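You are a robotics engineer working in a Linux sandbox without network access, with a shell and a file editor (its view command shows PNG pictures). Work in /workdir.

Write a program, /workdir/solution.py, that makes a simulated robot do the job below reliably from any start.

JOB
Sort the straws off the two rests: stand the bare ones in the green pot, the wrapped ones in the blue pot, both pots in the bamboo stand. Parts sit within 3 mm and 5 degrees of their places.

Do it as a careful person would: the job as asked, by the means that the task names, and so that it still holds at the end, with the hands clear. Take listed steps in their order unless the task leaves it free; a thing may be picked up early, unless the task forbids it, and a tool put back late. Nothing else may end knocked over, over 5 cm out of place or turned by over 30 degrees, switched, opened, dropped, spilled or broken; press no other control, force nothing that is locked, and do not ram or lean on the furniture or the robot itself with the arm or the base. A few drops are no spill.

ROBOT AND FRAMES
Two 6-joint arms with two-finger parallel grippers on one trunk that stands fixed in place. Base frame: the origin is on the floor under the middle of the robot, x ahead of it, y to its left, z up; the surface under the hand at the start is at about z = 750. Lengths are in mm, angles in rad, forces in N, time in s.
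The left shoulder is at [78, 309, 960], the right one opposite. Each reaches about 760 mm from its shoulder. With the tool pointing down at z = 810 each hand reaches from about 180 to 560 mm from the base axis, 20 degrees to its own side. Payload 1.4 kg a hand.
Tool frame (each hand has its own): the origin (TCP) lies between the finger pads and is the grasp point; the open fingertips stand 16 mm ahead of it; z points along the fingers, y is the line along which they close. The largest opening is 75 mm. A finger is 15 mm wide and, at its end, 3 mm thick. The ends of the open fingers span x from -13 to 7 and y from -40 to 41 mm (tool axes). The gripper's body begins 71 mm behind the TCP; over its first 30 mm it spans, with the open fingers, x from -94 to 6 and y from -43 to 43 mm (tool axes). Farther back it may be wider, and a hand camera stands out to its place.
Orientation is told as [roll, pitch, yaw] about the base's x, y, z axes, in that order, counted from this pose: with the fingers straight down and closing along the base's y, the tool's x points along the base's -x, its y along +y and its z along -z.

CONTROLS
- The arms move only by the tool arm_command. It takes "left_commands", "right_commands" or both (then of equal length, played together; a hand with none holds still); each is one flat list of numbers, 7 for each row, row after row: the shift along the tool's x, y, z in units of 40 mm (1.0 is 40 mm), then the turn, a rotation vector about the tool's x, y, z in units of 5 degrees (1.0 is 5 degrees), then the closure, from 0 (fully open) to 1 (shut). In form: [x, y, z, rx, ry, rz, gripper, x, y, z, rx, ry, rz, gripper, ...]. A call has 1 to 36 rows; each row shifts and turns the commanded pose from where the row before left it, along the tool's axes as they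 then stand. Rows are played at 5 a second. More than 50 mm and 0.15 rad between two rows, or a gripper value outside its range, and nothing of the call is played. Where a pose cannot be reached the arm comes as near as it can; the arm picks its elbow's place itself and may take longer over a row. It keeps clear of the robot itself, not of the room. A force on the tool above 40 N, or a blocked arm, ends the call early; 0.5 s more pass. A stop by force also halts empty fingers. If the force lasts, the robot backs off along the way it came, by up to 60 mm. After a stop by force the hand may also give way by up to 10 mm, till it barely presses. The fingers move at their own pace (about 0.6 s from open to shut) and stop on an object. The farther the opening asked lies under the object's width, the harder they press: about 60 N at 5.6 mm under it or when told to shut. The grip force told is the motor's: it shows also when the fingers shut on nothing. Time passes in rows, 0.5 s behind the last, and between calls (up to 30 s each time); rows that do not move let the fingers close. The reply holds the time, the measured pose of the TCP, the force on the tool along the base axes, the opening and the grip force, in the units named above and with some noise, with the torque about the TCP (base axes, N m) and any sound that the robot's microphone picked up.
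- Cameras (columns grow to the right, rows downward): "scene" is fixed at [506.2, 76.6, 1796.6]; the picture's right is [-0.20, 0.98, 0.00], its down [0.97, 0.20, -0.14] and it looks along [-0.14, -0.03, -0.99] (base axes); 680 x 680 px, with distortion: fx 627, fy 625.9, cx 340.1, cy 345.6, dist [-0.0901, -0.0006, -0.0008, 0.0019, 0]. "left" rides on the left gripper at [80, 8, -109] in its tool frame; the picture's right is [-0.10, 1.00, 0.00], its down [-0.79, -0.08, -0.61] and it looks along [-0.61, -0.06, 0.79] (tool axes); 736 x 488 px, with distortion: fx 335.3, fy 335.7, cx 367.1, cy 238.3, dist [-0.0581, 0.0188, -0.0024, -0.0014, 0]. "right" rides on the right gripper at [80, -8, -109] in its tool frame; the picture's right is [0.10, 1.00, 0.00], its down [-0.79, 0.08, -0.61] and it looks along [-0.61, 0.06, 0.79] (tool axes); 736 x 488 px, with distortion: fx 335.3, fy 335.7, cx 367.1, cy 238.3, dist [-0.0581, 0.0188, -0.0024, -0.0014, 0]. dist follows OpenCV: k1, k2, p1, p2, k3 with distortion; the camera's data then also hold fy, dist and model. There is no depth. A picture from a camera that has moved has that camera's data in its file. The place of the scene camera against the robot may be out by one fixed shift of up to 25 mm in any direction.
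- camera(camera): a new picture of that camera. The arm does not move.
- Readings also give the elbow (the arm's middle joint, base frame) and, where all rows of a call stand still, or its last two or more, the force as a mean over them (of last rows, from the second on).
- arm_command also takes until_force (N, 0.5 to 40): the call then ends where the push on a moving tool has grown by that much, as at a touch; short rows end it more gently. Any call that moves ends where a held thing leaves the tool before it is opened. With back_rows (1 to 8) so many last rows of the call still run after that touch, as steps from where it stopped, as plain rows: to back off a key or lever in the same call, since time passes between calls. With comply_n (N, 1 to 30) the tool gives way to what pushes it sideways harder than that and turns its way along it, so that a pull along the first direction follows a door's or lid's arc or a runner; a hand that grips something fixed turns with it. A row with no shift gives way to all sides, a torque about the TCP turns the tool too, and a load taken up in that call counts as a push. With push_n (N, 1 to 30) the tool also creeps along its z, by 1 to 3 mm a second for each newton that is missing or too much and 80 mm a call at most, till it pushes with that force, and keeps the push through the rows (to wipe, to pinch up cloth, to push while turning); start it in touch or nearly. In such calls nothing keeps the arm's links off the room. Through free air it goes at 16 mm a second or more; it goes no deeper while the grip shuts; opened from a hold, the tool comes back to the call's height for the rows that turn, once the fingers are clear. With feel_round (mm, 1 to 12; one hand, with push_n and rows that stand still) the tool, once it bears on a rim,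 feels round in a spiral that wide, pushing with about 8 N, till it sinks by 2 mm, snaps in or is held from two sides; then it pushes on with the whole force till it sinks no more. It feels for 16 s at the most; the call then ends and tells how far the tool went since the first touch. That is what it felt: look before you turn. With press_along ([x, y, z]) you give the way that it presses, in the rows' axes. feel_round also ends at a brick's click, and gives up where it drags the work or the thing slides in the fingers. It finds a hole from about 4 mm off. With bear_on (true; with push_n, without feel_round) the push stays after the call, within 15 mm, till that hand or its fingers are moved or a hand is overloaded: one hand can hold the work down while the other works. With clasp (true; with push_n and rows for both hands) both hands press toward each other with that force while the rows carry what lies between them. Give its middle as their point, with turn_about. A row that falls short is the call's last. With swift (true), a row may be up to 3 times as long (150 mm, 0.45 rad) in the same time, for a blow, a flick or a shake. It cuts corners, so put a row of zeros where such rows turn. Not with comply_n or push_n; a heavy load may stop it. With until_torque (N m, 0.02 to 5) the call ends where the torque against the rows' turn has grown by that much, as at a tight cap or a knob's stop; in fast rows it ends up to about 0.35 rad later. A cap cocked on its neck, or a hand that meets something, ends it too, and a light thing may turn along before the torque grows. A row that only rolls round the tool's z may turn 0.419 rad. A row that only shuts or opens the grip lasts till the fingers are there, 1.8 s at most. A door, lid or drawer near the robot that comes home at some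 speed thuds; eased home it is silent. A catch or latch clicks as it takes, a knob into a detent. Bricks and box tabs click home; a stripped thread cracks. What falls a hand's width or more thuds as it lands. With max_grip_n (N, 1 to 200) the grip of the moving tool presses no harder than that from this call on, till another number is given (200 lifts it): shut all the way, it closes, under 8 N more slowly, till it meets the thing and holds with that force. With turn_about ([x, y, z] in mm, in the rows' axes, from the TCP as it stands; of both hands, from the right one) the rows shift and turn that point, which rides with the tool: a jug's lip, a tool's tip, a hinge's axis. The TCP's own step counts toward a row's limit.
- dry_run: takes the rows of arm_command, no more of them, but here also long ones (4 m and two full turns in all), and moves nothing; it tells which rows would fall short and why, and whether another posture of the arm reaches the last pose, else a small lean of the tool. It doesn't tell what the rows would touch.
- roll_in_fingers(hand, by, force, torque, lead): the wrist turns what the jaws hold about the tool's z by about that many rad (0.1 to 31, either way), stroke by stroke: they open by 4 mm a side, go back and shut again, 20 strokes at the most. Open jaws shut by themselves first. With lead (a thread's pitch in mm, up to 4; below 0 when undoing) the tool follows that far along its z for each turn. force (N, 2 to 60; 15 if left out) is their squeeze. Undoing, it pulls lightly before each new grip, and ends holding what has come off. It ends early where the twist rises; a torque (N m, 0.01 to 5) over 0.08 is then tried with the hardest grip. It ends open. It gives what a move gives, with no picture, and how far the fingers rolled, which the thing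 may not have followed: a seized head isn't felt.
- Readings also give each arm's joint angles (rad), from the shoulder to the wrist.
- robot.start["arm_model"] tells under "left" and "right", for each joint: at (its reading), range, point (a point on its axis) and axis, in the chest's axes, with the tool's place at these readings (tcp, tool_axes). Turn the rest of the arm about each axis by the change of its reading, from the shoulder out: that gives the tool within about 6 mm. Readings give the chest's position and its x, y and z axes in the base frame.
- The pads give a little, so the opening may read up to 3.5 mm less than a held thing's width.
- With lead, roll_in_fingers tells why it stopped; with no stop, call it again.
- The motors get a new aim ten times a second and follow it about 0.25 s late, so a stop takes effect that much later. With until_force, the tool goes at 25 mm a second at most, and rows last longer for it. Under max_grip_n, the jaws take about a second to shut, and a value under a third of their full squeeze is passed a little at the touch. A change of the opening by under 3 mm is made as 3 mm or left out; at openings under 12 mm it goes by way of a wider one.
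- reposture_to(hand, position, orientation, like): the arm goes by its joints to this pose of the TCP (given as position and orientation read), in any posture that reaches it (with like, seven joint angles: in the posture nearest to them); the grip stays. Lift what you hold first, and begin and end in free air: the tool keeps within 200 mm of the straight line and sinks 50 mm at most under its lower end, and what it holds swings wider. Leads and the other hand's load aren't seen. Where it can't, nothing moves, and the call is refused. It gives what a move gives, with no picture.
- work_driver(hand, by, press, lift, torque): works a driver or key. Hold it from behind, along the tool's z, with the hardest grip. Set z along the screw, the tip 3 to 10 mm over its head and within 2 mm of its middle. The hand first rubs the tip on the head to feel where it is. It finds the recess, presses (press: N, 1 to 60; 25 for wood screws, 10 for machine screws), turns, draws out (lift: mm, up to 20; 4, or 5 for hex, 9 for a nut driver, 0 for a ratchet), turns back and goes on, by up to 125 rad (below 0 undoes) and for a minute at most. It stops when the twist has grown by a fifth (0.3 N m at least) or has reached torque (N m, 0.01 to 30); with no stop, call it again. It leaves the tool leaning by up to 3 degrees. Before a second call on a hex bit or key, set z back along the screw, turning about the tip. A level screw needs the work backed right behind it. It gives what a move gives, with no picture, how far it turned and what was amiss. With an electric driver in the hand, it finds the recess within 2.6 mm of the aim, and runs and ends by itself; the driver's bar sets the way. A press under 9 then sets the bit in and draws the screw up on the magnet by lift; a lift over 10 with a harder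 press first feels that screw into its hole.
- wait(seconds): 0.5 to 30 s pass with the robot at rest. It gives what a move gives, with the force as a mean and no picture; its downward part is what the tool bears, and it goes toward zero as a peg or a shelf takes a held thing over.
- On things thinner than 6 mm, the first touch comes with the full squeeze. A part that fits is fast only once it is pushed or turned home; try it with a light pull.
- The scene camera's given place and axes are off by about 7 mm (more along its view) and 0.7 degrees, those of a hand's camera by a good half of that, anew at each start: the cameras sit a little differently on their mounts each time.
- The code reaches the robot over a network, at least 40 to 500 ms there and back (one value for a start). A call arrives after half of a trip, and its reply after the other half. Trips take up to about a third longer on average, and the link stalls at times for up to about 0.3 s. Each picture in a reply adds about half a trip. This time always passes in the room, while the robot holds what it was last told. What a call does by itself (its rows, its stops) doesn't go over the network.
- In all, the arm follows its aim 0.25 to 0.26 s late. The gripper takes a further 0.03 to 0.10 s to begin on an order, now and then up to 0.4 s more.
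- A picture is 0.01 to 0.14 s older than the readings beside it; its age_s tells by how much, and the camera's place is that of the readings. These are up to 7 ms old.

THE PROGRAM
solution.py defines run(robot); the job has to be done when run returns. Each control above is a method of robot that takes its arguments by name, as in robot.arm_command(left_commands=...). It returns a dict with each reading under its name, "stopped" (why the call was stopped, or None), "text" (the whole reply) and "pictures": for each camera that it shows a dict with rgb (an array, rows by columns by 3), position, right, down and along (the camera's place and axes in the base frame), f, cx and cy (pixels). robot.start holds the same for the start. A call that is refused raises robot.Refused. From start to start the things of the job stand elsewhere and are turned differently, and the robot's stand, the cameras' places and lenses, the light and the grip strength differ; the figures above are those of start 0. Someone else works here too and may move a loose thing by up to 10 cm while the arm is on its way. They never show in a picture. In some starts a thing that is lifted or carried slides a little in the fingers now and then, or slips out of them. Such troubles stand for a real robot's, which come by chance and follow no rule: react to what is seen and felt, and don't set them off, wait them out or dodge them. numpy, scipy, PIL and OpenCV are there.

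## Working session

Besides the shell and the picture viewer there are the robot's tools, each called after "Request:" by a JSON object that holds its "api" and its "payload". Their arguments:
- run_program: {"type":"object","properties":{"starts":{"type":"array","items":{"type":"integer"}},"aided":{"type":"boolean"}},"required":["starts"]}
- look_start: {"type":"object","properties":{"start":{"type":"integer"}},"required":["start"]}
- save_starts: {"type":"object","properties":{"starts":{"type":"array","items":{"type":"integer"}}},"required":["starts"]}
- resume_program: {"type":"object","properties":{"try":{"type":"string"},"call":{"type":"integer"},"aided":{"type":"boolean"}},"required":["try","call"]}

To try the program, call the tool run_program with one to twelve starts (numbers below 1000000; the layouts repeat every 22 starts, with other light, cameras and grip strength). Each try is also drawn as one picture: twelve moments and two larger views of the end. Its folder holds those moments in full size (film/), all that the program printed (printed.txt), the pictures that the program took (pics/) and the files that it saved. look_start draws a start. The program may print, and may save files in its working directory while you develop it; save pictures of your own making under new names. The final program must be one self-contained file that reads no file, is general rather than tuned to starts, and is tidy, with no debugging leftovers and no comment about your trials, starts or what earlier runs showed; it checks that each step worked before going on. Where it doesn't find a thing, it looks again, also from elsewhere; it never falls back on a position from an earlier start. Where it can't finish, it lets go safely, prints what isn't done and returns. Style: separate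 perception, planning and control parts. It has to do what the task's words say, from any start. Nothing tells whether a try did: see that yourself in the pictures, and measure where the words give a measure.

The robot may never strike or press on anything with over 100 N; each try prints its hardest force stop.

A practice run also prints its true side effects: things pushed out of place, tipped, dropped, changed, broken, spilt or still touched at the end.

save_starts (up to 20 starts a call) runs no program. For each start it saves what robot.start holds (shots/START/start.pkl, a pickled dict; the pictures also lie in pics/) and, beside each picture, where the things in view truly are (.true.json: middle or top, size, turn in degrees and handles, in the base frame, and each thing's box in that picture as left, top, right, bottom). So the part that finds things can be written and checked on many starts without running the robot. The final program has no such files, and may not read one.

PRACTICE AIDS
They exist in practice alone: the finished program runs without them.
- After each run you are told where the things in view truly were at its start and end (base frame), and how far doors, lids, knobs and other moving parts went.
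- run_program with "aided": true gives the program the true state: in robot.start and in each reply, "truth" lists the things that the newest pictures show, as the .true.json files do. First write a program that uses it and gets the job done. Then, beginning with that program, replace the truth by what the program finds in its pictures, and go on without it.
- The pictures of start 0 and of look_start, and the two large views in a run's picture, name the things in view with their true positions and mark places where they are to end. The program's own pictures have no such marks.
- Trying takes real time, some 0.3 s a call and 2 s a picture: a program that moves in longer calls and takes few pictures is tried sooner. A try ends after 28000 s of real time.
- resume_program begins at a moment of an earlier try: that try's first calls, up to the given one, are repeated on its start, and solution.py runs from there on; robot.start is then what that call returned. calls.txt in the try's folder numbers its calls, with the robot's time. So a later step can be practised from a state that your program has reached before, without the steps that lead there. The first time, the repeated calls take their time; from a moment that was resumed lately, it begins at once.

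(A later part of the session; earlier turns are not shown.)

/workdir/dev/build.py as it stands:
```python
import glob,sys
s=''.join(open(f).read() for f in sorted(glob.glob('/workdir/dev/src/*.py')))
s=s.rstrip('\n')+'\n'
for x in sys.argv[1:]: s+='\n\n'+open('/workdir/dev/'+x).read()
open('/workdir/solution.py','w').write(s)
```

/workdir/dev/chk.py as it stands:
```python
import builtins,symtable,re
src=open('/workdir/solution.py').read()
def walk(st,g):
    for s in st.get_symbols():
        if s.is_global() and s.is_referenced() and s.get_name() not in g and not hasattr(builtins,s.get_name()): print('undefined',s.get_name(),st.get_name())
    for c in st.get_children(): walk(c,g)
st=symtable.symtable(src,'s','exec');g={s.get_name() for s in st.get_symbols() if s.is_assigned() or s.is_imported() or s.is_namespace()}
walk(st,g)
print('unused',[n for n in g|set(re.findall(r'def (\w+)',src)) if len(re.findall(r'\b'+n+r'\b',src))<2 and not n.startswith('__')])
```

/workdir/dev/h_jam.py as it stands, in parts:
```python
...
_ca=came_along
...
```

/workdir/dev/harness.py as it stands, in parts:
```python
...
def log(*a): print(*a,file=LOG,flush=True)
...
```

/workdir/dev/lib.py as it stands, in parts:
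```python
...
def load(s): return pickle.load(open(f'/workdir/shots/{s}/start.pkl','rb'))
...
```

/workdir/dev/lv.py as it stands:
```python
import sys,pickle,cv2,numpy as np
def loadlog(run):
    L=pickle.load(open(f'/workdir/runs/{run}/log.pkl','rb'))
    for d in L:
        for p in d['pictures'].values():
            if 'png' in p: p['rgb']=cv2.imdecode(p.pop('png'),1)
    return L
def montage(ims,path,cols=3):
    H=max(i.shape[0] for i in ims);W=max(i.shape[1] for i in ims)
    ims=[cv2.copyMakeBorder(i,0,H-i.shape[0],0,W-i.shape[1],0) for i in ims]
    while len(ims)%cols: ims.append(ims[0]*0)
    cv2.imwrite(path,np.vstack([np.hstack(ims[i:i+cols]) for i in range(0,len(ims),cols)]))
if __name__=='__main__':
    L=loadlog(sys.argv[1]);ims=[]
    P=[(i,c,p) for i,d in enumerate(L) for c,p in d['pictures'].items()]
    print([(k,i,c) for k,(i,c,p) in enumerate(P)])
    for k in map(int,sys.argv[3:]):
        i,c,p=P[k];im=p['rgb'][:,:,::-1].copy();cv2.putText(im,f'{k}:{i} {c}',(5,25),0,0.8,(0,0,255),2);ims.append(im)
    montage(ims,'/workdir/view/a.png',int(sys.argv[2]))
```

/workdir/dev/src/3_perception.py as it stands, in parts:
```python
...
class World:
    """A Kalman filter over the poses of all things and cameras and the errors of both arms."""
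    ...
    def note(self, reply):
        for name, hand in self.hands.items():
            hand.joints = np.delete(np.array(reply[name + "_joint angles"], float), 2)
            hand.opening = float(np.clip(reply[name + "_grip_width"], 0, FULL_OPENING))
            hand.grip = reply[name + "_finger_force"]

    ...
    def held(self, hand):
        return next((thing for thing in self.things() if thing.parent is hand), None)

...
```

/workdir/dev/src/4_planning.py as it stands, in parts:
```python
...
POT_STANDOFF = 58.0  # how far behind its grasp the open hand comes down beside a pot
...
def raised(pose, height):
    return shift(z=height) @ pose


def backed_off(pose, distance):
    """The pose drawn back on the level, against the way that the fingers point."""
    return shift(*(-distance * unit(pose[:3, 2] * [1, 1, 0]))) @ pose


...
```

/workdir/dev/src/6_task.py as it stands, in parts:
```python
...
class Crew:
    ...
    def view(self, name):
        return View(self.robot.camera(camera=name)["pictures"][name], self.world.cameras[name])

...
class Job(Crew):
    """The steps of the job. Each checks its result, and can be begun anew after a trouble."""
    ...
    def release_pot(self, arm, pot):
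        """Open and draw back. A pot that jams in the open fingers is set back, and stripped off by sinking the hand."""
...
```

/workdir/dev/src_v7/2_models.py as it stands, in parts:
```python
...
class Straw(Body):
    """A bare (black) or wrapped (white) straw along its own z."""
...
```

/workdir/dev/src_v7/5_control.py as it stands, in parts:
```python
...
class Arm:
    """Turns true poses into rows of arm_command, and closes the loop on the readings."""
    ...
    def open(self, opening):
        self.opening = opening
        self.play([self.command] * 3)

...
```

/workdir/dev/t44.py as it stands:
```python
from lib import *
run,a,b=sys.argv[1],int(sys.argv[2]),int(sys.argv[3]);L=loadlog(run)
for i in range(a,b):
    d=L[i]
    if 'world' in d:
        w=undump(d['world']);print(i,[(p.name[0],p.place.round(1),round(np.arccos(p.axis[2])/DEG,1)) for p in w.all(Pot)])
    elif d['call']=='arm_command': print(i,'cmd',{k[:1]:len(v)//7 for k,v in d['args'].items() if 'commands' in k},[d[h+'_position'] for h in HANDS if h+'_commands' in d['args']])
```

Request:
{"api": "run_program", "payload": {"starts": [164,143,160]}}

```text
start 164: the program ran to its end; ended at 66 s after 33 calls; force stops 0; side effects: none; picture: runs/020_start164/film.png
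truly, at the start (base frame, mm): green paper pot middle [630.0, -97.0, 824.0], turned -33.0 degrees; bare straw middle [541.0, 179.0, 771.0], turned -90.0 degrees; bare straw middle [535.0, 272.0, 771.0], turned -90.0 degrees; bare straw middle [557.0, -276.0, 771.0], turned -94.0 degrees; bare straw middle [551.0, -369.0, 771.0], turned -94.0 degrees; bare straw middle [531.0, 117.0, 771.0], turned -90.0 degrees; bare straw middle [565.0, -308.0, 771.0], turned -94.0 degrees; bare straw middle [527.0, 210.0, 771.0], turned -90.0 degrees; blue paper pot middle [726.0, 36.0, 824.0], turned -158.0 degrees; sleeved straw middle [541.0, 241.0, 772.0], turned -90.0 degrees; sleeved straw middle [564.0, -401.0, 772.0], turned -94.0 degrees; sleeved straw middle [534.0, 148.0, 772.0], turned -90.0 degrees; sleeved straw middle [574.0, -246.0, 772.0], turned -94.0 degrees; sleeved straw middle [564.0, -339.0, 772.0], turned -94.0 degrees; bamboo stand middle [495.0, -80.0, 765.0], turned -90.0 degrees; straw rest middle [562.0, -323.0, 761.0], turned -94.0 degrees
truly, at the end (base frame, mm): green paper pot middle [630.0, -97.0, 824.0], turned -33.0 degrees; bare straw middle [541.0, 179.0, 771.0], turned -90.0 degrees; bare straw middle [535.0, 272.0, 771.0], turned -90.0 degrees; bare straw middle [557.0, -276.0, 771.0], turned -94.0 degrees; bare straw middle [551.0, -369.0, 771.0], turned -94.0 degrees; bare straw middle [531.0, 117.0, 771.0], turned -90.0 degrees; bare straw middle [565.0, -308.0, 771.0], turned -94.0 degrees; bare straw middle [527.0, 210.0, 771.0], turned -90.0 degrees; blue paper pot middle [726.0, 36.0, 824.0], turned -158.0 degrees; sleeved straw middle [541.0, 241.0, 772.0], turned -90.0 degrees; sleeved straw middle [564.0, -401.0, 772.0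], turned -94.0 degrees; sleeved straw middle [534.0, 148.0, 772.0], turned -90.0 degrees; sleeved straw middle [574.0, -246.0, 772.0], turned -94.0 degrees; sleeved straw middle [564.0, -339.0, 772.0], turned -94.0 degrees
, line 2364, in run
    faults = job.work()
  File "solution.py", line 2352, in work
    if left and not self.persist(self.fill, wrapped):
                    ~~~~~~~~~~~~^^^^^^^^^^^^^^^^^^^^
  File "solution.py", line 2320, in persist
    step(*arguments)
    ~~~~^^^^^^^^^^^^
  File "solution.py", line 2056, in fill
    self.sort(move, pot)
    ~~~~~~~~~^^^^^^^^^^^
  File "solution.py", line 2398, in g
    r=f(s,*a,**k)
  File "solution.py", line 2462, in sort
    def sort(s,*a): raise RuntimeError('end of test')
                    ^^^^^^^^^^^^^^^^^^^^^^^^^^^^^^^^^
RuntimeError: end of test

start 143: the program ran to its end; ended at 114 s after 62 calls; force stops 0; side effects: none; picture: runs/020_start143/film.png
truly, at the start (base frame, mm): green paper pot middle [721.0, -92.0, 824.0], turned -155.0 degrees; bare straw middle [522.0, 238.0, 771.0], turned -91.0 degrees; bare straw middle [517.0, 331.0, 771.0], turned -91.0 degrees; bare straw middle [559.0, -223.0, 771.0], turned -88.0 degrees; bare straw middle [562.0, -316.0, 771.0], turned -88.0 degrees; bare straw middle [510.0, 176.0, 771.0], turned -91.0 degrees; bare straw middle [570.0, -254.0, 771.0], turned -88.0 degrees; bare straw middle [508.0, 269.0, 771.0], turned -91.0 degrees; blue paper pot middle [625.0, 57.0, 824.0], turned 56.0 degrees; sleeved straw middle [522.0, 300.0, 772.0], turned -91.0 degrees; sleeved straw middle [578.0, -346.0, 772.0], turned -88.0 degrees; sleeved straw middle [514.0, 207.0, 772.0], turned -91.0 degrees; sleeved straw middle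 [572.0, -192.0, 772.0], turned -88.0 degrees; sleeved straw middle [571.0, -285.0, 772.0], turned -88.0 degrees; straw rest middle [516.0, 254.0, 761.0], turned -91.0 degrees
truly, at the end (base frame, mm): green paper pot middle [637.0, -72.0, 824.0], turned -150.0 degrees; bare straw middle [522.0, 238.0, 771.0], turned -91.0 degrees; bare straw middle [517.0, 331.0, 771.0], turned -91.0 degrees; bare straw middle [559.0, -223.0, 771.0], turned -88.0 degrees; bare straw middle [562.0, -316.0, 771.0], turned -88.0 degrees; bare straw middle [510.0, 176.0, 771.0], turned -91.0 degrees; bare straw middle [570.0, -254.0, 771.0], turned -88.0 degrees; bare straw middle [508.0, 269.0, 771.0], turned -91.0 degrees; blue paper pot middle [625.0, 57.0, 824.0], turned 56.0 degrees; sleeved straw middle [522.0, 300.0, 772.0], turned -91.0 degrees; sleeved straw middle [578.0, -346.0, 772.0], turned -88.0 degrees; sleeved straw middle [514.0, 207.0, 772.0], turned -91.0 degrees; sleeved straw middle [572.0, -192.0, 772.0], turned -88.0 degrees; sleeved straw middle [571.0, -285.0, 772.0], turned -88.0 degrees; bamboo stand middle [495.0, -30.0, 765.0], turned -90.0 degrees; straw rest middle [516.0, 254.0, 761.0], turned -91.0 degrees
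, line 2364, in run
    faults = job.work()
  File "solution.py", line 2352, in work
    if left and not self.persist(self.fill, wrapped):
                    ~~~~~~~~~~~~^^^^^^^^^^^^^^^^^^^^
  File "solution.py", line 2320, in persist
    step(*arguments)
    ~~~~^^^^^^^^^^^^
  File "solution.py", line 2056, in fill
    self.sort(move, pot)
    ~~~~~~~~~^^^^^^^^^^^
  File "solution.py", line 2398, in g
    r=f(s,*a,**k)
  File "solution.py", line 2462, in sort
    def sort(s,*a): raise RuntimeError('end of test')
                    ^^^^^^^^^^^^^^^^^^^^^^^^^^^^^^^^^
RuntimeError: end of test

start 160: the program ran to its end; ended at 172 s after 99 calls; force stops 0; side effects: none; picture: runs/020_start160/film.png
truly, at the start (base frame, mm): green paper pot middle [631.0, -262.0, 824.0], turned 39.0 degrees; bare straw middle [483.0, 135.0, 771.0], turned -92.0 degrees; bare straw middle [480.0, 228.0, 771.0], turned -92.0 degrees; bare straw middle [487.0, -414.0, 771.0], turned -71.0 degrees; bare straw middle [517.0, -502.0, 771.0], turned -71.0 degrees; bare straw middle [470.0, 74.0, 771.0], turned -92.0 degrees; bare straw middle [507.0, -441.0, 771.0], turned -71.0 degrees; bare straw middle [470.0, 167.0, 771.0], turned -92.0 degrees; blue paper pot middle [734.0, -99.0, 824.0], turned 34.0 degrees; sleeved straw middle [484.0, 197.0, 772.0], turned -92.0 degrees; sleeved straw middle [541.0, -527.0, 772.0], turned -71.0 degrees; sleeved straw middle [474.0, 104.0, 772.0], turned -92.0 degrees; sleeved straw middle [491.0, -380.0, 772.0], turned -71.0 degrees; sleeved straw middle [517.0, -470.0, 772.0], turned -71.0 degrees; straw rest middle [509.0, -456.0, 761.0], turned -71.0 degrees; straw rest middle [477.0, 151.0, 761.0], turned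 -92.0 degrees
truly, at the end (base frame, mm): green paper pot middle [616.0, -154.0, 824.0], turned 57.0 degrees; bare straw middle [483.0, 135.0, 771.0], turned -92.0 degrees; bare straw middle [480.0, 228.0, 771.0], turned -92.0 degrees; bare straw middle [487.0, -414.0, 771.0], turned -71.0 degrees; bare straw middle [517.0, -502.0, 771.0], turned -71.0 degrees; bare straw middle [470.0, 74.0, 771.0], turned -92.0 degrees; bare straw middle [507.0, -441.0, 771.0], turned -71.0 degrees; blue paper pot middle [698.0, -47.0, 824.0], turned 38.0 degrees; sleeved straw middle [484.0, 197.0, 772.0], turned -92.0 degrees; sleeved straw middle [541.0, -527.0, 772.0], turned -71.0 degrees; sleeved straw middle [474.0, 104.0, 772.0], turned -92.0 degrees; sleeved straw middle [491.0, -380.0, 772.0], turned -71.0 degrees; sleeved straw middle [517.0, -470.0, 772.0], turned -71.0 degrees; bamboo stand middle [495.0, -130.0, 765.0], turned -90.0 degrees; straw rest middle [477.0, 151.0, 761.0], turned -92.0 degrees; straw rest middle [509.0, -456.0, 761.0], turned -71.0 degrees
, line 2364, in run
    faults = job.work()
  File "solution.py", line 2352, in work
    if left and not self.persist(self.fill, wrapped):
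                    ~~~~~~~~~~~~^^^^^^^^^^^^^^^^^^^^
  File "solution.py", line 2320, in persist
    step(*arguments)
    ~~~~^^^^^^^^^^^^
  File "solution.py", line 2056, in fill
    self.sort(move, pot)
    ~~~~~~~~~^^^^^^^^^^^
  File "solution.py", line 2398, in g
    r=f(s,*a,**k)
  File "solution.py", line 2462, in sort
    def sort(s,*a): raise RuntimeError('end of test')
                    ^^^^^^^^^^^^^^^^^^^^^^^^^^^^^^^^^
RuntimeError: end of test
```

```bash
cd /workdir/dev; grep -h "POT\|came\|placed\|TROUBLE\|#" ../runs/020_start143/dev.txt ../runs/020_start160/dev.txt;  python t44.py 020_start160 55 99 | sed 's/array//g; s/np.float64//g' | cut -c1-120
```

```text
POT 33 green pot right [637.5 -72.  750. ]
   probe 60 right camera g=1.00
  came along False
  placed [-1.6  0.1  0.1]
POT 33 blue pot right [698.3 -48.  750. ]
   probe 37 left camera g=1.00
   probe 68 right camera b=1.00
  came along False
  placed [-0.9  1.1  1.4]
POT 70 green pot right [ 615.2 -156.   750. ]
   probe 97 right camera g=1.00
  came along False
  placed [0.4 0.7 0.3]
55 cmd {'r': 3} [[694.8, -48.9, 858.7]]
56 cmd {'r': 4} [[691.9, -48.9, 852.6]]
57 [('g', ([ 630.9, -263.2,  750. ]), (0.0)), ('b', ([695.7, -48.3, 758.3]), (0.4))]
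58 [('g', ([ 630.9, -263.2,  750. ]), (0.0)), ('b', ([695.7, -48.3, 758.3]), (0.4))]
59 cmd {'r': 3} [[693.4, -49.3, 854.0]]
60 cmd {'r': 3} [[694.4, -47.8, 853.9]]
61 cmd {'r': 3} [[694.0, -49.3, 852.1]]
62 cmd {'r': 3} [[694.0, -47.8, 852.8]]
63 cmd {'r': 4} [[693.1, -47.5, 843.8]]
64 [('g', ([ 631. , -263.2,  750. ]), (0.0)), ('b', ([697.3, -46.5, 750.3]), (0.2))]
65 [('g', ([ 631. , -263.2,  750. ]), (0.0)), ('b', ([697.3, -46.5, 750.3]), (0.2))]
66 cmd {'r': 3} [[693.3, -48.5, 843.1]]
67 cmd {'r': 14} [[637.7, -66.9, 878.3]]
68 [('g', ([ 631.1, -263.2,  750. ]), (0.0)), ('b', ([697.9, -49. , 750. ]), (0.0))]
69 [('g', ([ 631. , -263.2,  750. ]), (0.0)), ('b', ([697.5, -46.7, 751.5]), (0.1))]
70 cmd {'r': 12} [[620.2, -75.7, 937.6]]
71 cmd {'l': 5} [[470.0, 127.5, 979.6]]
72 cmd {'r': 14} [[548.3, -268.4, 931.7]]
73 [('g', ([ 631.1, -263.2,  750. ]), (0.0)), ('b', ([697.4, -46.9, 751.4]), (0.0))]
74 cmd {'r': 6} [[565.3, -264.6, 878.8]]
75 [('g', ([ 630.9, -263.1,  750. ]), (0.0)), ('b', ([697.7, -47.6, 750.7]), (0.0))]
76 cmd {'r': 5} [[569.9, -266.0, 844.3]]
77 [('g', ([ 630.9, -263. ,  750. ]), (0.0)), ('b', ([697.9, -47.7, 750.5]), (0.0))]
78 cmd {'r': 3} [[570.0, -266.5, 840.7]]
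79 cmd {'r': 6} [[600.1, -264.3, 841.5]]
80 cmd {'r': 6} [[626.1, -261.8, 842.0]]
81 cmd {'r': 5} [[626.1, -261.4, 841.8]]
82 cmd {'r': 4} [[625.9, -262.7, 851.0]]
83 cmd {'r': 3} [[626.3, -261.9, 856.6]]
84 cmd {'r': 11} [[608.5, -155.1, 858.5]]
85 [('b', ([697.8, -47.5, 750.4]), (0.0)), ('g', ([ 613.2, -155.4,  766. ]), (0.1))]
86 [('b', ([697.8, -47.5, 750.4]), (0.0)), ('g', ([ 613.2, -155.4,  766. ]), (0.1))]
87 cmd {'r': 3} [[607.3, -156.3, 857.4]]
88 cmd {'r': 3} [[608.0, -157.1, 858.7]]
89 cmd {'r': 4} [[605.3, -157.1, 854.5]]
90 [('b', ([697.7, -47.4, 750.4]), (0.0)), ('g', ([ 613.4, -156.9,  761.8]), (0.4))]
91 [('b', ([697.7, -47.4, 750.4]), (0.0)), ('g', ([ 613.4, -156.9,  761.8]), (0.4))]
92 cmd {'r': 5} [[607.7, -157.6, 841.9]]
93 [('b', ([697.8, -47.5, 750.4]), (0.0)), ('g', ([ 616. , -156.1,  749.5]), (0.0))]
94 [('b', ([697.8, -47.5, 750.4]), (0.0)), ('g', ([ 616. , -156.1,  749.5]), (0.0))]
95 cmd {'r': 3} [[608.2, -157.3, 841.5]]
96 cmd {'r': 14} [[553.1, -170.3, 880.0]]
97 [('b', ([697.9, -47.6, 750.4]), (0.1)), ('g', ([ 616.9, -155.3,  750. ]), (0.0))]
98 [('b', ([697.9, -47.6, 750.4]), (0.1)), ('g', ([ 616.2, -155.1,  750.1]), (0.1))]
```

```bash
cd /workdir/dev; sed -n 62,68p ../runs/019_start164/calls.txt | cut -c1-120; python - <<'E'
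from lib import *
L=pickle.load(open('/workdir/runs/019_start164/log.pkl','rb'))
s=open('harness.py').read()
s+='''

def undump(d):
    w=World.__new__(World);w.covariance=d['cov'].copy();w.random=np.random.default_rng(0);w.bodies=[]
    for k,v in d['bodies']:
        b=Straw(v['wrapped'],None) if k=='Straw' else globals()[k].__new__(globals()[k]);vars(b).update(v);w.bodies.append(b)
    for b in w.bodies:
        if isinstance(b.parent,int): b.parent=w.bodies[b.parent]
        if isinstance(b,Pot): b.straws=[Straw(x,None) for x in b.straws]
    w.hands={b.name:b for b in w.bodies if isinstance(b,Hand)}
    w.cameras={b.name.split()[0]:b for b in w.bodies if type(b) is Body}
    return w
import base64,zlib
BLOB=%r
def _run(robot):
    global pot_exit,came_along
    wd,rows=pickle.loads(zlib.decompress(base64.b64decode(BLOB)))
    j=Job.__new__(Job);j.robot=robot;j.world=w=undump(wd);robot.start=robot.wait(seconds=0.5);w.note(robot.start);robot.job=j
    j.arms={h:Arm(robot,w,n) for n,h in w.hands.items()};j.shaken=False
    arm=j.arms[w.hands['left']];pot=w.held(arm.hand);arm.opening=0
    _pe=pot_exit;n=[0];_ca=came_along
    def pe(h):
        n[0]+=1
        return [raised(backed_off(h,POT_STANDOFF),40)]*2 if n[0]==1 else _pe(h)
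    def ca(*a):
        r=_ca(*a);print('came along',r);return r
    pot_exit=pe;came_along=ca
    j.release_pot(arm,pot);print(pot.place);j.view('scene')
'''%__import__('base64').b64encode(__import__('zlib').compress(pickle.dumps((L[64]['world'],0))))
open('h_res.py','w').write(s)
E
python build.py h_res.py
```

```text
62 111.9 s arm_command
63 112.1 s camera
64 112.3 s camera
65 114.4 s arm_command
66 117.2 s arm_command
67 117.3 s camera
68 117.8 s camera
```

Request:
{"api": "resume_program", "payload": {"try": "019_start164", "call": 64}}

```text
start 164: the program ran to its end; ended at 127 s after 8 calls; force stops 0; side effects: none; picture: runs/021_start164/film.png
truly, at the start (base frame, mm): green paper pot middle [630.0, -97.0, 824.0], turned -33.0 degrees; bare straw middle [541.0, 179.0, 771.0], turned -90.0 degrees; bare straw middle [535.0, 272.0, 771.0], turned -90.0 degrees; bare straw middle [557.0, -276.0, 771.0], turned -94.0 degrees; bare straw middle [551.0, -369.0, 771.0], turned -94.0 degrees; bare straw middle [531.0, 117.0, 771.0], turned -90.0 degrees; bare straw middle [565.0, -308.0, 771.0], turned -94.0 degrees; bare straw middle [527.0, 210.0, 771.0], turned -90.0 degrees; blue paper pot middle [726.0, 36.0, 824.0], turned -158.0 degrees; sleeved straw middle [541.0, 241.0, 772.0], turned -90.0 degrees; sleeved straw middle [564.0, -401.0, 772.0], turned -94.0 degrees; sleeved straw middle [534.0, 148.0, 772.0], turned -90.0 degrees; sleeved straw middle [574.0, -246.0, 772.0], turned -94.0 degrees; sleeved straw middle [564.0, -339.0, 772.0], turned -94.0 degrees; bamboo stand middle [495.0, -80.0, 765.0], turned -90.0 degrees; straw rest middle [562.0, -323.0, 761.0], turned -94.0 degrees
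truly, at the end (base frame, mm): green paper pot middle [630.0, -97.0, 824.0], turned -33.0 degrees; bare straw middle [541.0, 179.0, 771.0], turned -90.0 degrees; bare straw middle [535.0, 272.0, 771.0], turned -90.0 degrees; bare straw middle [557.0, -276.0, 771.0], turned -94.0 degrees; bare straw middle [551.0, -369.0, 771.0], turned -94.0 degrees; bare straw middle [531.0, 117.0, 771.0], turned -90.0 degrees; bare straw middle [565.0, -308.0, 771.0], turned -94.0 degrees; bare straw middle [527.0, 210.0, 771.0], turned -90.0 degrees; blue paper pot middle [698.0, 4.0, 824.0], turned -169.0 degrees; sleeved straw middle [541.0, 241.0, 772.0], turned -90.0 degrees; sleeved straw middle [564.0, -401.0, 772.0], turned -94.0 degrees; sleeved straw middle [534.0, 148.0, 772.0], turned -90.0 degrees; sleeved straw middle [574.0, -246.0, 772.0], turned -94.0 degrees; sleeved straw middle [564.0, -339.0, 772.0], turned -94.0 degrees; bamboo stand middle [495.0, -80.0, 765.0], turned -90.0 degrees; straw rest middle [535.0, 195.0, 761.0], turned -90.0 degrees
came along True
came along False
[702.8   2.7 750.2]
```

```bash
cd /workdir/dev; python build.py harness.py; python chk.py
```

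```text
undefined inject run
unused ['sys']
```

Request:
{"api": "run_program", "payload": {"starts": [164,172,183,184,186,187,189,190,193,194,196,204]}}

```text
start 164: the program ran to its end; ended at 967 s after 494 calls; force stops 0; side effects: none; picture: runs/022_start164/film.png
truly, at the start (base frame, mm): green paper pot middle [630.0, -97.0, 824.0], turned -33.0 degrees; bare straw middle [541.0, 179.0, 771.0], turned -90.0 degrees; bare straw middle [535.0, 272.0, 771.0], turned -90.0 degrees; bare straw middle [557.0, -276.0, 771.0], turned -94.0 degrees; bare straw middle [551.0, -369.0, 771.0], turned -94.0 degrees; bare straw middle [531.0, 117.0, 771.0], turned -90.0 degrees; bare straw middle [565.0, -308.0, 771.0], turned -94.0 degrees; bare straw middle [527.0, 210.0, 771.0], turned -90.0 degrees; blue paper pot middle [726.0, 36.0, 824.0], turned -158.0 degrees; sleeved straw middle [541.0, 241.0, 772.0], turned -90.0 degrees; sleeved straw middle [564.0, -401.0, 772.0], turned -94.0 degrees; sleeved straw middle [534.0, 148.0, 772.0], turned -90.0 degrees; sleeved straw middle [574.0, -246.0, 772.0], turned -94.0 degrees; sleeved straw middle [564.0, -339.0, 772.0], turned -94.0 degrees; bamboo stand middle [495.0, -80.0, 765.0], turned -90.0 degrees; straw rest middle [562.0, -323.0, 761.0], turned -94.0 degrees
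truly, at the end (base frame, mm): green paper pot middle [495.0, -144.0, 832.0], turned -33.0 degrees; bare straw middle [478.0, -146.0, 857.0], turned -110.0 degrees; bare straw middle [483.0, -166.0, 860.0], turned -124.0 degrees; bare straw middle [505.0, -155.0, 856.0], turned -56.0 degrees; bare straw middle [484.0, -158.0, 858.0], turned -106.0 degrees; bare straw middle [505.0, -163.0, 858.0], turned -130.0 degrees; bare straw middle [518.0, -149.0, 860.0], turned -52.0 degrees; bare straw middle [490.0, -167.0, 861.0], turned -123.0 degrees; blue paper pot middle [494.0, -18.0, 832.0], turned 179.0 degrees; sleeved straw middle [476.0, 4.0, 871.0], turned -126.0 degrees; sleeved straw middle [481.0, -5.0, 866.0], turned -123.0 degrees; sleeved straw middle [468.0, -20.0, 871.0], turned -127.0 degrees; sleeved straw middle [489.0, -12.0, 869.0], turned -113.0 degrees; sleeved straw middle [476.0, -24.0, 866.0], turned -106.0 degrees
Done.

start 172: the program ran to its end; ended at 947 s after 443 calls; force stops 0; side effects: none; picture: runs/022_start172/film.png
truly, at the start (base frame, mm): green paper pot middle [695.0, -161.0, 824.0], turned -153.0 degrees; bare straw middle [489.0, 180.0, 771.0], turned -91.0 degrees; bare straw middle [484.0, 273.0, 771.0], turned -91.0 degrees; bare straw middle [467.0, -321.0, 771.0], turned -95.0 degrees; bare straw middle [459.0, -414.0, 771.0], turned -95.0 degrees; bare straw middle [477.0, 118.0, 771.0], turned -91.0 degrees; bare straw middle [474.0, -353.0, 771.0], turned -95.0 degrees; bare straw middle [475.0, 211.0, 771.0], turned -91.0 degrees; blue paper pot middle [575.0, -99.0, 824.0], turned 8.0 degrees; sleeved straw middle [489.0, 242.0, 772.0], turned -91.0 degrees; sleeved straw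 middle [471.0, -446.0, 772.0], turned -95.0 degrees; sleeved straw middle [481.0, 149.0, 772.0], turned -91.0 degrees; sleeved straw middle [484.0, -292.0, 772.0], turned -95.0 degrees; sleeved straw middle [472.0, -384.0, 772.0], turned -95.0 degrees; straw rest middle [483.0, 195.0, 761.0], turned -91.0 degrees; straw rest middle [470.0, -368.0, 761.0], turned -95.0 degrees
truly, at the end (base frame, mm): green paper pot middle [444.0, -141.0, 832.0], turned -144.0 degrees; bare straw middle [453.0, -155.0, 856.0], turned -117.0 degrees; bare straw middle [459.0, -123.0, 859.0], turned -129.0 degrees; bare straw middle [464.0, -133.0, 859.0], turned -69.0 degrees; bare straw middle [461.0, -142.0, 857.0], turned -75.0 degrees; bare straw middle [451.0, -144.0, 861.0], turned -131.0 degrees; bare straw middle [461.0, -149.0, 857.0], turned -62.0 degrees; bare straw middle [455.0, -130.0, 859.0], turned -137.0 degrees; blue paper pot middle [443.0, -18.0, 832.0], turned 13.0 degrees; sleeved straw middle [464.0, -31.0, 869.0], turned -127.0 degrees; sleeved straw middle [458.0, -16.0, 869.0], turned -66.0 degrees; sleeved straw middle [452.0, -38.0, 867.0], turned -118.0 degrees; sleeved straw middle [460.0, -24.0, 869.0], turned -57.0 degrees; sleeved straw middle [466.0, -17.0, 868.0], turned -47.0 degrees; straw rest middle [470.0, -368.0, 761.0], turned -95.0 degrees
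Done.

start 183: the program ran to its end; ended at 788 s after 408 calls; force stops 0; side effects: none; picture: runs/022_start183/film.png
truly, at the start (base frame, mm): green paper pot middle [541.0, -33.0, 824.0], turned 179.0 degrees; bare straw middle [423.0, 230.0, 771.0], turned -92.0 degrees; bare straw middle [419.0, 323.0, 771.0], turned -92.0 degrees; bare straw middle [461.0, -229.0, 771.0], turned -87.0 degrees; bare straw middle [466.0, -322.0, 771.0], turned -87.0 degrees; bare straw middle [411.0, 168.0, 771.0], turned -92.0 degrees; bare straw middle [472.0, -259.0, 771.0], turned -87.0 degrees; bare straw middle [410.0, 261.0, 771.0], turned -92.0 degrees; blue paper pot middle [553.0, 81.0, 824.0], turned 164.0 degrees; sleeved straw middle [424.0, 292.0, 772.0], turned -92.0 degrees; sleeved straw middle [482.0, -352.0, 772.0], turned -87.0 degrees; sleeved straw middle [415.0, 199.0, 772.0], turned -92.0 degrees; sleeved straw middle [474.0, -197.0, 772.0], turned -87.0 degrees; sleeved straw middle [474.0, -290.0, 772.0], turned -87.0 degrees; bamboo stand middle [395.0, -30.0, 765.0], turned -90.0 degrees; straw rest middle [470.0, -275.0, 761.0], turned -87.0 degrees
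truly, at the end (base frame, mm): green paper pot middle [395.0, -92.0, 832.0], turned 173.0 degrees; bare straw middle [418.0, -94.0, 858.0], turned -142.0 degrees; bare straw middle [402.0, -112.0, 858.0], turned -127.0 degrees; bare straw middle [412.0, -88.0, 858.0], turned -60.0 degrees; bare straw middle [410.0, -78.0, 858.0], turned -63.0 degrees; bare straw middle [405.0, -98.0, 858.0], turned -164.0 degrees; bare straw middle [408.0, -72.0, 859.0], turned -61.0 degrees; bare straw middle [413.0, -106.0, 860.0], turned -138.0 degrees; blue paper pot middle [395.0, 32.0, 832.0], turned 125.0 degrees; sleeved straw middle [403.0, 9.0, 869.0], turned -154.0 degrees; sleeved straw middle [404.0, 20.0, 868.0], turned -118.0 degrees; sleeved straw middle [409.0, 26.0, 866.0], turned -145.0 degrees; sleeved straw middle [414.0, 31.0, 866.0], turned -123.0 degrees; sleeved straw middle [412.0, 18.0, 868.0], turned -132.0 degrees; straw rest middle [417.0, 245.0, 761.0], turned -92.0 degrees; straw rest middle [470.0, -275.0, 761.0], turned -87.0 degrees
Done.

start 184: the program ran to its end; ended at 788 s after 372 calls; force stops 0; side effects: none; picture: runs/022_start184/film.png
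truly, at the start (base frame, mm): green paper pot middle [665.0, -51.0, 824.0], turned 24.0 degrees; bare straw middle [494.0, 283.0, 771.0], turned -85.0 degrees; bare straw middle [480.0, 375.0, 771.0], turned -85.0 degrees; bare straw middle [480.0, -223.0, 771.0], turned -97.0 degrees; bare straw middle [469.0, -315.0, 771.0], turned -97.0 degrees; bare straw middle [489.0, 220.0, 771.0], turned -85.0 degrees; bare straw middle [486.0, -255.0, 771.0], turned -97.0 degrees; bare straw middle [478.0, 312.0, 771.0], turned -85.0 degrees; blue paper pot middle [625.0, 118.0, 824.0], turned -59.0 degrees; sleeved straw middle [488.0, 344.0, 772.0], turned -85.0 degrees; sleeved straw middle [480.0, -348.0, 772.0], turned -97.0 degrees; sleeved straw middle [489.0, 251.0, 772.0], turned -85.0 degrees; sleeved straw middle [499.0, -194.0, 772.0], turned -97.0 degrees; sleeved straw middle [483.0, -286.0, 772.0], turned -97.0 degrees; straw rest middle [487.0, 297.0, 761.0], turned -85.0 degrees; straw rest middle [482.0, -270.0, 761.0], turned -97.0 degrees
truly, at the end (base frame, mm): green paper pot middle [445.0, -42.0, 832.0], turned 56.0 degrees; bare straw middle [455.0, -30.0, 859.0], turned -88.0 degrees; bare straw middle [464.0, -35.0, 858.0], turned -82.0 degrees; bare straw middle [453.0, -21.0, 859.0], turned -45.0 degrees; bare straw middle [462.0, -26.0, 860.0], turned -38.0 degrees; bare straw middle [457.0, -37.0, 859.0], turned -87.0 degrees; bare straw middle [445.0, -25.0, 857.0], turned -39.0 degrees; bare straw middle [464.0, -43.0, 857.0], turned -73.0 degrees; blue paper pot middle [444.0, 82.0, 832.0], turned -78.0 degrees; sleeved straw middle [464.0, 68.0, 869.0], turned -148.0 degrees; sleeved straw middle [457.0, 78.0, 867.0], turned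 -74.0 degrees; sleeved straw middle [464.0, 85.0, 866.0], turned -130.0 degrees; sleeved straw middle [455.0, 88.0, 868.0], turned -84.0 degrees; sleeved straw middle [465.0, 76.0, 868.0], turned -89.0 degrees; straw rest middle [482.0, -270.0, 761.0], turned -97.0 degrees
Done.

start 186: the program ran to its end; ended at 980 s after 514 calls; force stops 0; side effects: none; picture: runs/022_start186/film.png
truly, at the start (base frame, mm): green paper pot middle [630.0, -97.0, 824.0], turned -33.0 degrees; bare straw middle [541.0, 179.0, 771.0], turned -90.0 degrees; bare straw middle [535.0, 272.0, 771.0], turned -90.0 degrees; bare straw middle [557.0, -276.0, 771.0], turned -94.0 degrees; bare straw middle [551.0, -369.0, 771.0], turned -94.0 degrees; bare straw middle [531.0, 117.0, 771.0], turned -90.0 degrees; bare straw middle [565.0, -308.0, 771.0], turned -94.0 degrees; bare straw middle [527.0, 210.0, 771.0], turned -90.0 degrees; blue paper pot middle [726.0, 36.0, 824.0], turned -158.0 degrees; sleeved straw middle [541.0, 241.0, 772.0], turned -90.0 degrees; sleeved straw middle [564.0, -401.0, 772.0], turned -94.0 degrees; sleeved straw middle [534.0, 148.0, 772.0], turned -90.0 degrees; sleeved straw middle [574.0, -246.0, 772.0], turned -94.0 degrees; sleeved straw middle [564.0, -339.0, 772.0], turned -94.0 degrees; straw rest middle [535.0, 195.0, 761.0], turned -90.0 degrees
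truly, at the end (base frame, mm): green paper pot middle [497.0, -143.0, 832.0], turned -32.0 degrees; bare straw middle [487.0, -127.0, 857.0], turned -118.0 degrees; bare straw middle [483.0, -119.0, 862.0], turned -119.0 degrees; bare straw middle [509.0, -140.0, 857.0], turned -73.0 degrees; bare straw middle [513.0, -146.0, 857.0], turned -49.0 degrees; bare straw middle [514.0, -159.0, 860.0], turned -120.0 degrees; bare straw middle [517.0, -138.0, 859.0], turned -56.0 degrees; bare straw middle [478.0, -142.0, 857.0], turned -133.0 degrees; blue paper pot middle [495.0, -17.0, 832.0], turned -179.0 degrees; sleeved straw middle [467.0, -9.0, 871.0], turned -123.0 degrees; sleeved straw middle [473.0, -32.0, 870.0], turned -109.0 degrees; sleeved straw middle [504.0, -42.0, 870.0], turned -126.0 degrees; sleeved straw middle [474.0, -21.0, 866.0], turned -143.0 degrees; sleeved straw middle [467.0, -17.0, 871.0], turned -111.0 degrees
Done.

start 187: the program ran to its end; ended at 1075 s after 547 calls; force stops 0; side effects: none; picture: runs/022_start187/film.png
truly, at the start (base frame, mm): green paper pot middle [721.0, -92.0, 824.0], turned -155.0 degrees; bare straw middle [522.0, 238.0, 771.0], turned -91.0 degrees; bare straw middle [517.0, 331.0, 771.0], turned -91.0 degrees; bare straw middle [559.0, -223.0, 771.0], turned -88.0 degrees; bare straw middle [562.0, -316.0, 771.0], turned -88.0 degrees; bare straw middle [510.0, 176.0, 771.0], turned -91.0 degrees; bare straw middle [570.0, -254.0, 771.0], turned -88.0 degrees; bare straw middle [508.0, 269.0, 771.0], turned -91.0 degrees; blue paper pot middle [625.0, 57.0, 824.0], turned 56.0 degrees; sleeved straw middle [522.0, 300.0, 772.0], turned -91.0 degrees; sleeved straw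 middle [578.0, -346.0, 772.0], turned -88.0 degrees; sleeved straw middle [514.0, 207.0, 772.0], turned -91.0 degrees; sleeved straw middle [572.0, -192.0, 772.0], turned -88.0 degrees; sleeved straw middle [571.0, -285.0, 772.0], turned -88.0 degrees; straw rest middle [516.0, 254.0, 761.0], turned -91.0 degrees
truly, at the end (base frame, mm): green paper pot middle [495.0, -93.0, 832.0], turned -178.0 degrees; bare straw middle [505.0, -105.0, 856.0], turned -144.0 degrees; bare straw middle [518.0, -93.0, 859.0], turned -172.0 degrees; bare straw middle [512.0, -88.0, 857.0], turned -100.0 degrees; bare straw middle [515.0, -81.0, 859.0], turned -86.0 degrees; bare straw middle [515.0, -103.0, 860.0], turned -152.0 degrees; bare straw middle [509.0, -95.0, 859.0], turned -75.0 degrees; bare straw middle [505.0, -113.0, 860.0], turned -152.0 degrees; blue paper pot middle [494.0, 33.0, 832.0], turned 56.0 degrees; sleeved straw middle [520.0, 27.0, 870.0], turned -112.0 degrees; sleeved straw middle [506.0, 14.0, 867.0], turned -31.0 degrees; sleeved straw middle [511.0, 20.0, 867.0], turned -110.0 degrees; sleeved straw middle [503.0, 23.0, 867.0], turned -66.0 degrees; sleeved straw middle [508.0, 29.0, 868.0], turned -58.0 degrees
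Trouble: the green pot is not where it was
Done.

start 189: the program ran to its end; ended at 916 s after 472 calls; force stops 0; side effects: none; picture: runs/022_start189/film.png
truly, at the start (base frame, mm): green paper pot middle [704.0, -136.0, 824.0], turned -8.0 degrees; bare straw middle [529.0, 234.0, 771.0], turned -90.0 degrees; bare straw middle [523.0, 327.0, 771.0], turned -90.0 degrees; bare straw middle [543.0, -290.0, 771.0], turned -100.0 degrees; bare straw middle [528.0, -382.0, 771.0], turned -100.0 degrees; bare straw middle [518.0, 172.0, 771.0], turned -90.0 degrees; bare straw middle [548.0, -322.0, 771.0], turned -100.0 degrees; bare straw middle [515.0, 265.0, 771.0], turned -90.0 degrees; blue paper pot middle [692.0, 9.0, 824.0], turned 85.0 degrees; sleeved straw middle [528.0, 296.0, 772.0], turned -90.0 degrees; sleeved straw middle [537.0, -415.0, 772.0], turned -100.0 degrees; sleeved straw middle [521.0, 203.0, 772.0], turned -90.0 degrees; sleeved straw middle [563.0, -262.0, 772.0], turned -100.0 degrees; sleeved straw middle [543.0, -353.0, 772.0], turned -100.0 degrees; straw rest middle [523.0, 250.0, 761.0], turned -90.0 degrees; straw rest middle [543.0, -337.0, 761.0], turned -100.0 degrees
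truly, at the end (base frame, mm): green paper pot middle [495.0, -93.0, 832.0], turned -9.0 degrees; bare straw middle [509.0, -102.0, 857.0], turned -129.0 degrees; bare straw middle [508.0, -112.0, 860.0], turned -133.0 degrees; bare straw middle [497.0, -81.0, 857.0], turned -91.0 degrees; bare straw middle [504.0, -77.0, 857.0], turned -77.0 degrees; bare straw middle [499.0, -72.0, 858.0], turned -142.0 degrees; bare straw middle [492.0, -76.0, 857.0], turned -101.0 degrees; bare straw middle [517.0, -95.0, 860.0], turned -148.0 degrees; blue paper pot middle [495.0, 33.0, 832.0], turned 102.0 degrees; sleeved straw middle [478.0, 49.0, 868.0], turned -95.0 degrees; sleeved straw middle [473.0, 19.0, 870.0], turned -65.0 degrees; sleeved straw middle [477.0, 27.0, 866.0], turned -94.0 degrees; sleeved straw middle [477.0, 34.0, 865.0], turned -61.0 degrees; sleeved straw middle [503.0, 8.0, 869.0], turned -67.0 degrees
Done.

start 190: the program ran to its end; ended at 803 s after 349 calls; force stops 0; side effects: none; picture: runs/022_start190/film.png
truly, at the start (base frame, mm): green paper pot middle [643.0, -100.0, 824.0], turned -30.0 degrees; bare straw middle [478.0, 282.0, 771.0], turned -85.0 degrees; bare straw middle [463.0, 374.0, 771.0], turned -85.0 degrees; bare straw middle [470.0, -249.0, 771.0], turned -102.0 degrees; bare straw middle [450.0, -340.0, 771.0], turned -102.0 degrees; bare straw middle [473.0, 219.0, 771.0], turned -85.0 degrees; bare straw middle [473.0, -281.0, 771.0], turned -102.0 degrees; bare straw middle [461.0, 311.0, 771.0], turned -85.0 degrees; blue paper pot middle [621.0, 52.0, 824.0], turned 13.0 degrees; sleeved straw middle [471.0, 343.0, 772.0], turned -85.0 degrees; sleeved straw middle [458.0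, -373.0, 772.0], turned -102.0 degrees; sleeved straw middle [473.0, 250.0, 772.0], turned -85.0 degrees; sleeved straw middle [491.0, -221.0, 772.0], turned -102.0 degrees; sleeved straw middle [467.0, -311.0, 772.0], turned -102.0 degrees; bamboo stand middle [445.0, 20.0, 765.0], turned -90.0 degrees; straw rest middle [467.0, -296.0, 761.0], turned -102.0 degrees
truly, at the end (base frame, mm): green paper pot middle [445.0, -42.0, 832.0], turned 2.0 degrees; bare straw middle [459.0, -51.0, 856.0], turned -87.0 degrees; bare straw middle [456.0, -32.0, 859.0], turned -94.0 degrees; bare straw middle [462.0, -39.0, 857.0], turned -50.0 degrees; bare straw middle [462.0, -27.0, 860.0], turned -41.0 degrees; bare straw middle [450.0, -40.0, 863.0], turned -93.0 degrees; bare straw middle [466.0, -45.0, 858.0], turned -32.0 degrees; bare straw middle [449.0, -28.0, 859.0], turned -96.0 degrees; blue paper pot middle [446.0, 82.0, 832.0], turned 19.0 degrees; sleeved straw middle [466.0, 69.0, 869.0], turned -108.0 degrees; sleeved straw middle [450.0, 105.0, 868.0], turned -48.0 degrees; sleeved straw middle [466.0, 81.0, 867.0], turned -121.0 degrees; sleeved straw middle [455.0, 92.0, 867.0], turned -47.0 degrees; sleeved straw middle [455.0, 99.0, 866.0], turned -46.0 degrees; straw rest middle [467.0, -296.0, 761.0], turned -102.0 degrees; straw rest middle [470.0, 297.0, 761.0], turned -85.0 degrees
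Done.

start 193: the program ran to its end; ended at 834 s after 425 calls; force stops 0; side effects: none; picture: runs/022_start193/film.png
truly, at the start (base frame, mm): green paper pot middle [606.0, -198.0, 824.0], turned 68.0 degrees; bare straw middle [529.0, 94.0, 771.0], turned -89.0 degrees; bare straw middle [521.0, 187.0, 771.0], turned -89.0 degrees; bare straw middle [453.0, -393.0, 771.0], turned -69.0 degrees; bare straw middle [486.0, -479.0, 771.0], turned -69.0 degrees; bare straw middle [520.0, 32.0, 772.0], turned -89.0 degrees; bare straw middle [473.0, -418.0, 771.0], turned -69.0 degrees; bare straw middle [514.0, 125.0, 771.0], turned -89.0 degrees; blue paper pot middle [642.0, -85.0, 824.0], turned 3.0 degrees; sleeved straw middle [527.0, 156.0, 772.0], turned -89.0 degrees; sleeved straw middle [511.0, -503.0, 772.0], turned -69.0 degrees; sleeved straw middle [522.0, 63.0, 772.0], turned -89.0 degrees; sleeved straw middle [455.0, -358.0, 772.0], turned -69.0 degrees; sleeved straw middle [484.0, -447.0, 772.0], turned -69.0 degrees; straw rest middle [476.0, -433.0, 761.0], turned -69.0 degrees; straw rest middle [523.0, 109.0, 761.0], turned -89.0 degrees
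truly, at the end (base frame, mm): green paper pot middle [445.0, -192.0, 832.0], turned 9.0 degrees; bare straw middle [429.0, -197.0, 857.0], turned 163.0 degrees; bare straw middle [429.0, -206.0, 859.0], turned 158.0 degrees; bare straw middle [457.0, -213.0, 861.0], turned -136.0 degrees; bare straw middle [456.0, -205.0, 857.0], turned -155.0 degrees; bare straw middle [436.0, -194.0, 858.0], turned 168.0 degrees; bare straw middle [462.0, -192.0, 857.0], turned -141.0 degrees; bare straw middle [469.0, -188.0, 859.0], turned 159.0 degrees; blue paper pot middle [443.0, -68.0, 832.0], turned -16.0 degrees; sleeved straw middle [459.0, -51.0, 867.0], turned 137.0 degrees; sleeved straw middle [458.0, -66.0, 867.0], turned -102.0 degrees; sleeved straw middle [460.0, -59.0, 866.0], turned -127.0 degrees; sleeved straw middle [463.0, -82.0, 869.0], turned -115.0 degrees; sleeved straw middle [466.0, -71.0, 868.0], turned -108.0 degrees; straw rest middle [476.0, -435.0, 761.0], turned -69.0 degrees
Done.

start 194: the program ran to its end; ended at 816 s after 420 calls; force stops 0; side effects: none; picture: runs/022_start194/film.png
truly, at the start (base frame, mm): green paper pot middle [695.0, -161.0, 824.0], turned -153.0 degrees; bare straw middle [489.0, 180.0, 771.0], turned -91.0 degrees; bare straw middle [484.0, 273.0, 771.0], turned -91.0 degrees; bare straw middle [467.0, -321.0, 771.0], turned -95.0 degrees; bare straw middle [459.0, -414.0, 771.0], turned -95.0 degrees; bare straw middle [477.0, 118.0, 771.0], turned -91.0 degrees; bare straw middle [474.0, -353.0, 771.0], turned -95.0 degrees; bare straw middle [475.0, 211.0, 771.0], turned -91.0 degrees; blue paper pot middle [575.0, -99.0, 824.0], turned 8.0 degrees; sleeved straw middle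 [489.0, 242.0, 772.0], turned -91.0 degrees; sleeved straw middle [471.0, -446.0, 772.0], turned -95.0 degrees; sleeved straw middle [481.0, 149.0, 772.0], turned -91.0 degrees; sleeved straw middle [484.0, -292.0, 772.0], turned -95.0 degrees; sleeved straw middle [472.0, -384.0, 772.0], turned -95.0 degrees; straw rest middle [470.0, -368.0, 761.0], turned -95.0 degrees; straw rest middle [483.0, 195.0, 761.0], turned -91.0 degrees
truly, at the end (base frame, mm): green paper pot middle [445.0, -143.0, 832.0], turned 174.0 degrees; bare straw middle [454.0, -156.0, 857.0], turned -109.0 degrees; bare straw middle [427.0, -152.0, 859.0], turned -111.0 degrees; bare straw middle [415.0, -139.0, 862.0], turned -57.0 degrees; bare straw middle [425.0, -140.0, 857.0], turned -56.0 degrees; bare straw middle [445.0, -138.0, 862.0], turned -112.0 degrees; bare straw middle [443.0, -164.0, 858.0], turned -70.0 degrees; bare straw middle [461.0, -154.0, 858.0], turned -115.0 degrees; blue paper pot middle [446.0, -17.0, 832.0], turned 32.0 degrees; sleeved straw middle [466.0, -36.0, 870.0], turned -113.0 degrees; sleeved straw middle [456.0, -7.0, 867.0], turned -51.0 degrees; sleeved straw middle [472.0, -22.0, 870.0], turned -114.0 degrees; sleeved straw middle [463.0, -10.0, 866.0], turned -38.0 degrees; sleeved straw middle [457.0, 0.0, 866.0], turned -54.0 degrees; straw rest middle [470.0, -368.0, 761.0], turned -95.0 degrees
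Trouble: the blue pot is not where it was
Done.

start 196: the program ran to its end; ended at 755 s after 396 calls; force stops 0; side effects: none; picture: runs/022_start196/film.png
truly, at the start (base frame, mm): green paper pot middle [623.0, -221.0, 824.0], turned -164.0 degrees; bare straw middle [494.0, 133.0, 771.0], turned -85.0 degrees; bare straw middle [481.0, 225.0, 771.0], turned -85.0 degrees; bare straw middle [453.0, -403.0, 771.0], turned -99.0 degrees; bare straw middle [438.0, -494.0, 771.0], turned -99.0 degrees; bare straw middle [489.0, 70.0, 771.0], turned -85.0 degrees; bare straw middle [458.0, -435.0, 771.0], turned -99.0 degrees; bare straw middle [478.0, 163.0, 771.0], turned -85.0 degrees; blue paper pot middle [616.0, -109.0, 824.0], turned 1.0 degrees; sleeved straw middle [489.0, 195.0, 772.0], turned -85.0 degrees; sleeved straw middle [448.0, -527.0, 772.0], turned -99.0 degrees; sleeved straw middle [489.0, 101.0, 772.0], turned -85.0 degrees; sleeved straw middle [472.0, -374.0, 772.0], turned -99.0 degrees; sleeved straw middle [453.0, -465.0, 772.0], turned -99.0 degrees; straw rest middle [487.0, 148.0, 761.0], turned -85.0 degrees; straw rest middle [453.0, -450.0, 761.0], turned -99.0 degrees
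truly, at the end (base frame, mm): green paper pot middle [446.0, -192.0, 832.0], turned 147.0 degrees; bare straw middle [449.0, -173.0, 858.0], turned 174.0 degrees; bare straw middle [464.0, -175.0, 861.0], turned -179.0 degrees; bare straw middle [452.0, -214.0, 860.0], turned -133.0 degrees; bare straw middle [451.0, -202.0, 857.0], turned -132.0 degrees; bare straw middle [456.0, -177.0, 857.0], turned 176.0 degrees; bare straw middle [458.0, -205.0, 858.0], turned -138.0 degrees; bare straw middle [437.0, -175.0, 857.0], turned 170.0 degrees; blue paper pot middle [443.0, -67.0, 832.0], turned -7.0 degrees; sleeved straw middle [463.0, -78.0, 867.0], turned -122.0 degrees; sleeved straw middle [457.0, -52.0, 866.0], turned -94.0 degrees; sleeved straw middle [460.0, -67.0, 869.0], turned -131.0 degrees; sleeved straw middle [468.0, -70.0, 869.0], turned -95.0 degrees; sleeved straw middle [466.0, -62.0, 868.0], turned -96.0 degrees; straw rest middle [453.0, -450.0, 761.0], turned -99.0 degrees
Done.

start 204: the program ran to its end; ended at 922 s after 465 calls; force stops 0; side effects: none; picture: runs/022_start204/film.png
truly, at the start (base frame, mm): green paper pot middle [631.0, -262.0, 824.0], turned 39.0 degrees; bare straw middle [483.0, 135.0, 771.0], turned -92.0 degrees; bare straw middle [480.0, 228.0, 771.0], turned -92.0 degrees; bare straw middle [487.0, -415.0, 771.0], turned -71.0 degrees; bare straw middle [517.0, -503.0, 771.0], turned -71.0 degrees; bare straw middle [470.0, 73.0, 771.0], turned -92.0 degrees; bare straw middle [507.0, -441.0, 771.0], turned -71.0 degrees; bare straw middle [470.0, 167.0, 771.0], turned -92.0 degrees; blue paper pot middle [734.0, -100.0, 824.0], turned 34.0 degrees; sleeved straw middle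 [484.0, 197.0, 772.0], turned -92.0 degrees; sleeved straw middle [541.0, -527.0, 772.0], turned -71.0 degrees; sleeved straw middle [474.0, 104.0, 772.0], turned -92.0 degrees; sleeved straw middle [491.0, -380.0, 772.0], turned -71.0 degrees; sleeved straw middle [517.0, -470.0, 772.0], turned -71.0 degrees; straw rest middle [477.0, 151.0, 761.0], turned -92.0 degrees; straw rest middle [509.0, -456.0, 761.0], turned -71.0 degrees
truly, at the end (base frame, mm): green paper pot middle [495.0, -192.0, 832.0], turned 36.0 degrees; bare straw middle [485.0, -182.0, 858.0], turned -155.0 degrees; bare straw middle [483.0, -172.0, 860.0], turned -138.0 degrees; bare straw middle [513.0, -205.0, 860.0], turned -105.0 degrees; bare straw middle [509.0, -192.0, 856.0], turned -95.0 degrees; bare straw middle [508.0, -179.0, 858.0], turned -136.0 degrees; bare straw middle [512.0, -198.0, 858.0], turned -97.0 degrees; bare straw middle [495.0, -174.0, 857.0], turned -169.0 degrees; blue paper pot middle [494.0, -68.0, 832.0], turned 26.0 degrees; sleeved straw middle [483.0, -86.0, 867.0], turned -128.0 degrees; sleeved straw middle [466.0, -73.0, 871.0], turned -96.0 degrees; sleeved straw middle [520.0, -63.0, 870.0], turned -128.0 degrees; sleeved straw middle [499.0, -95.0, 870.0], turned -114.0 degrees; sleeved straw middle [476.0, -76.0, 866.0], turned -86.0 degrees; straw rest middle [509.0, -457.0, 761.0], turned -71.0 degrees
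Done.
```

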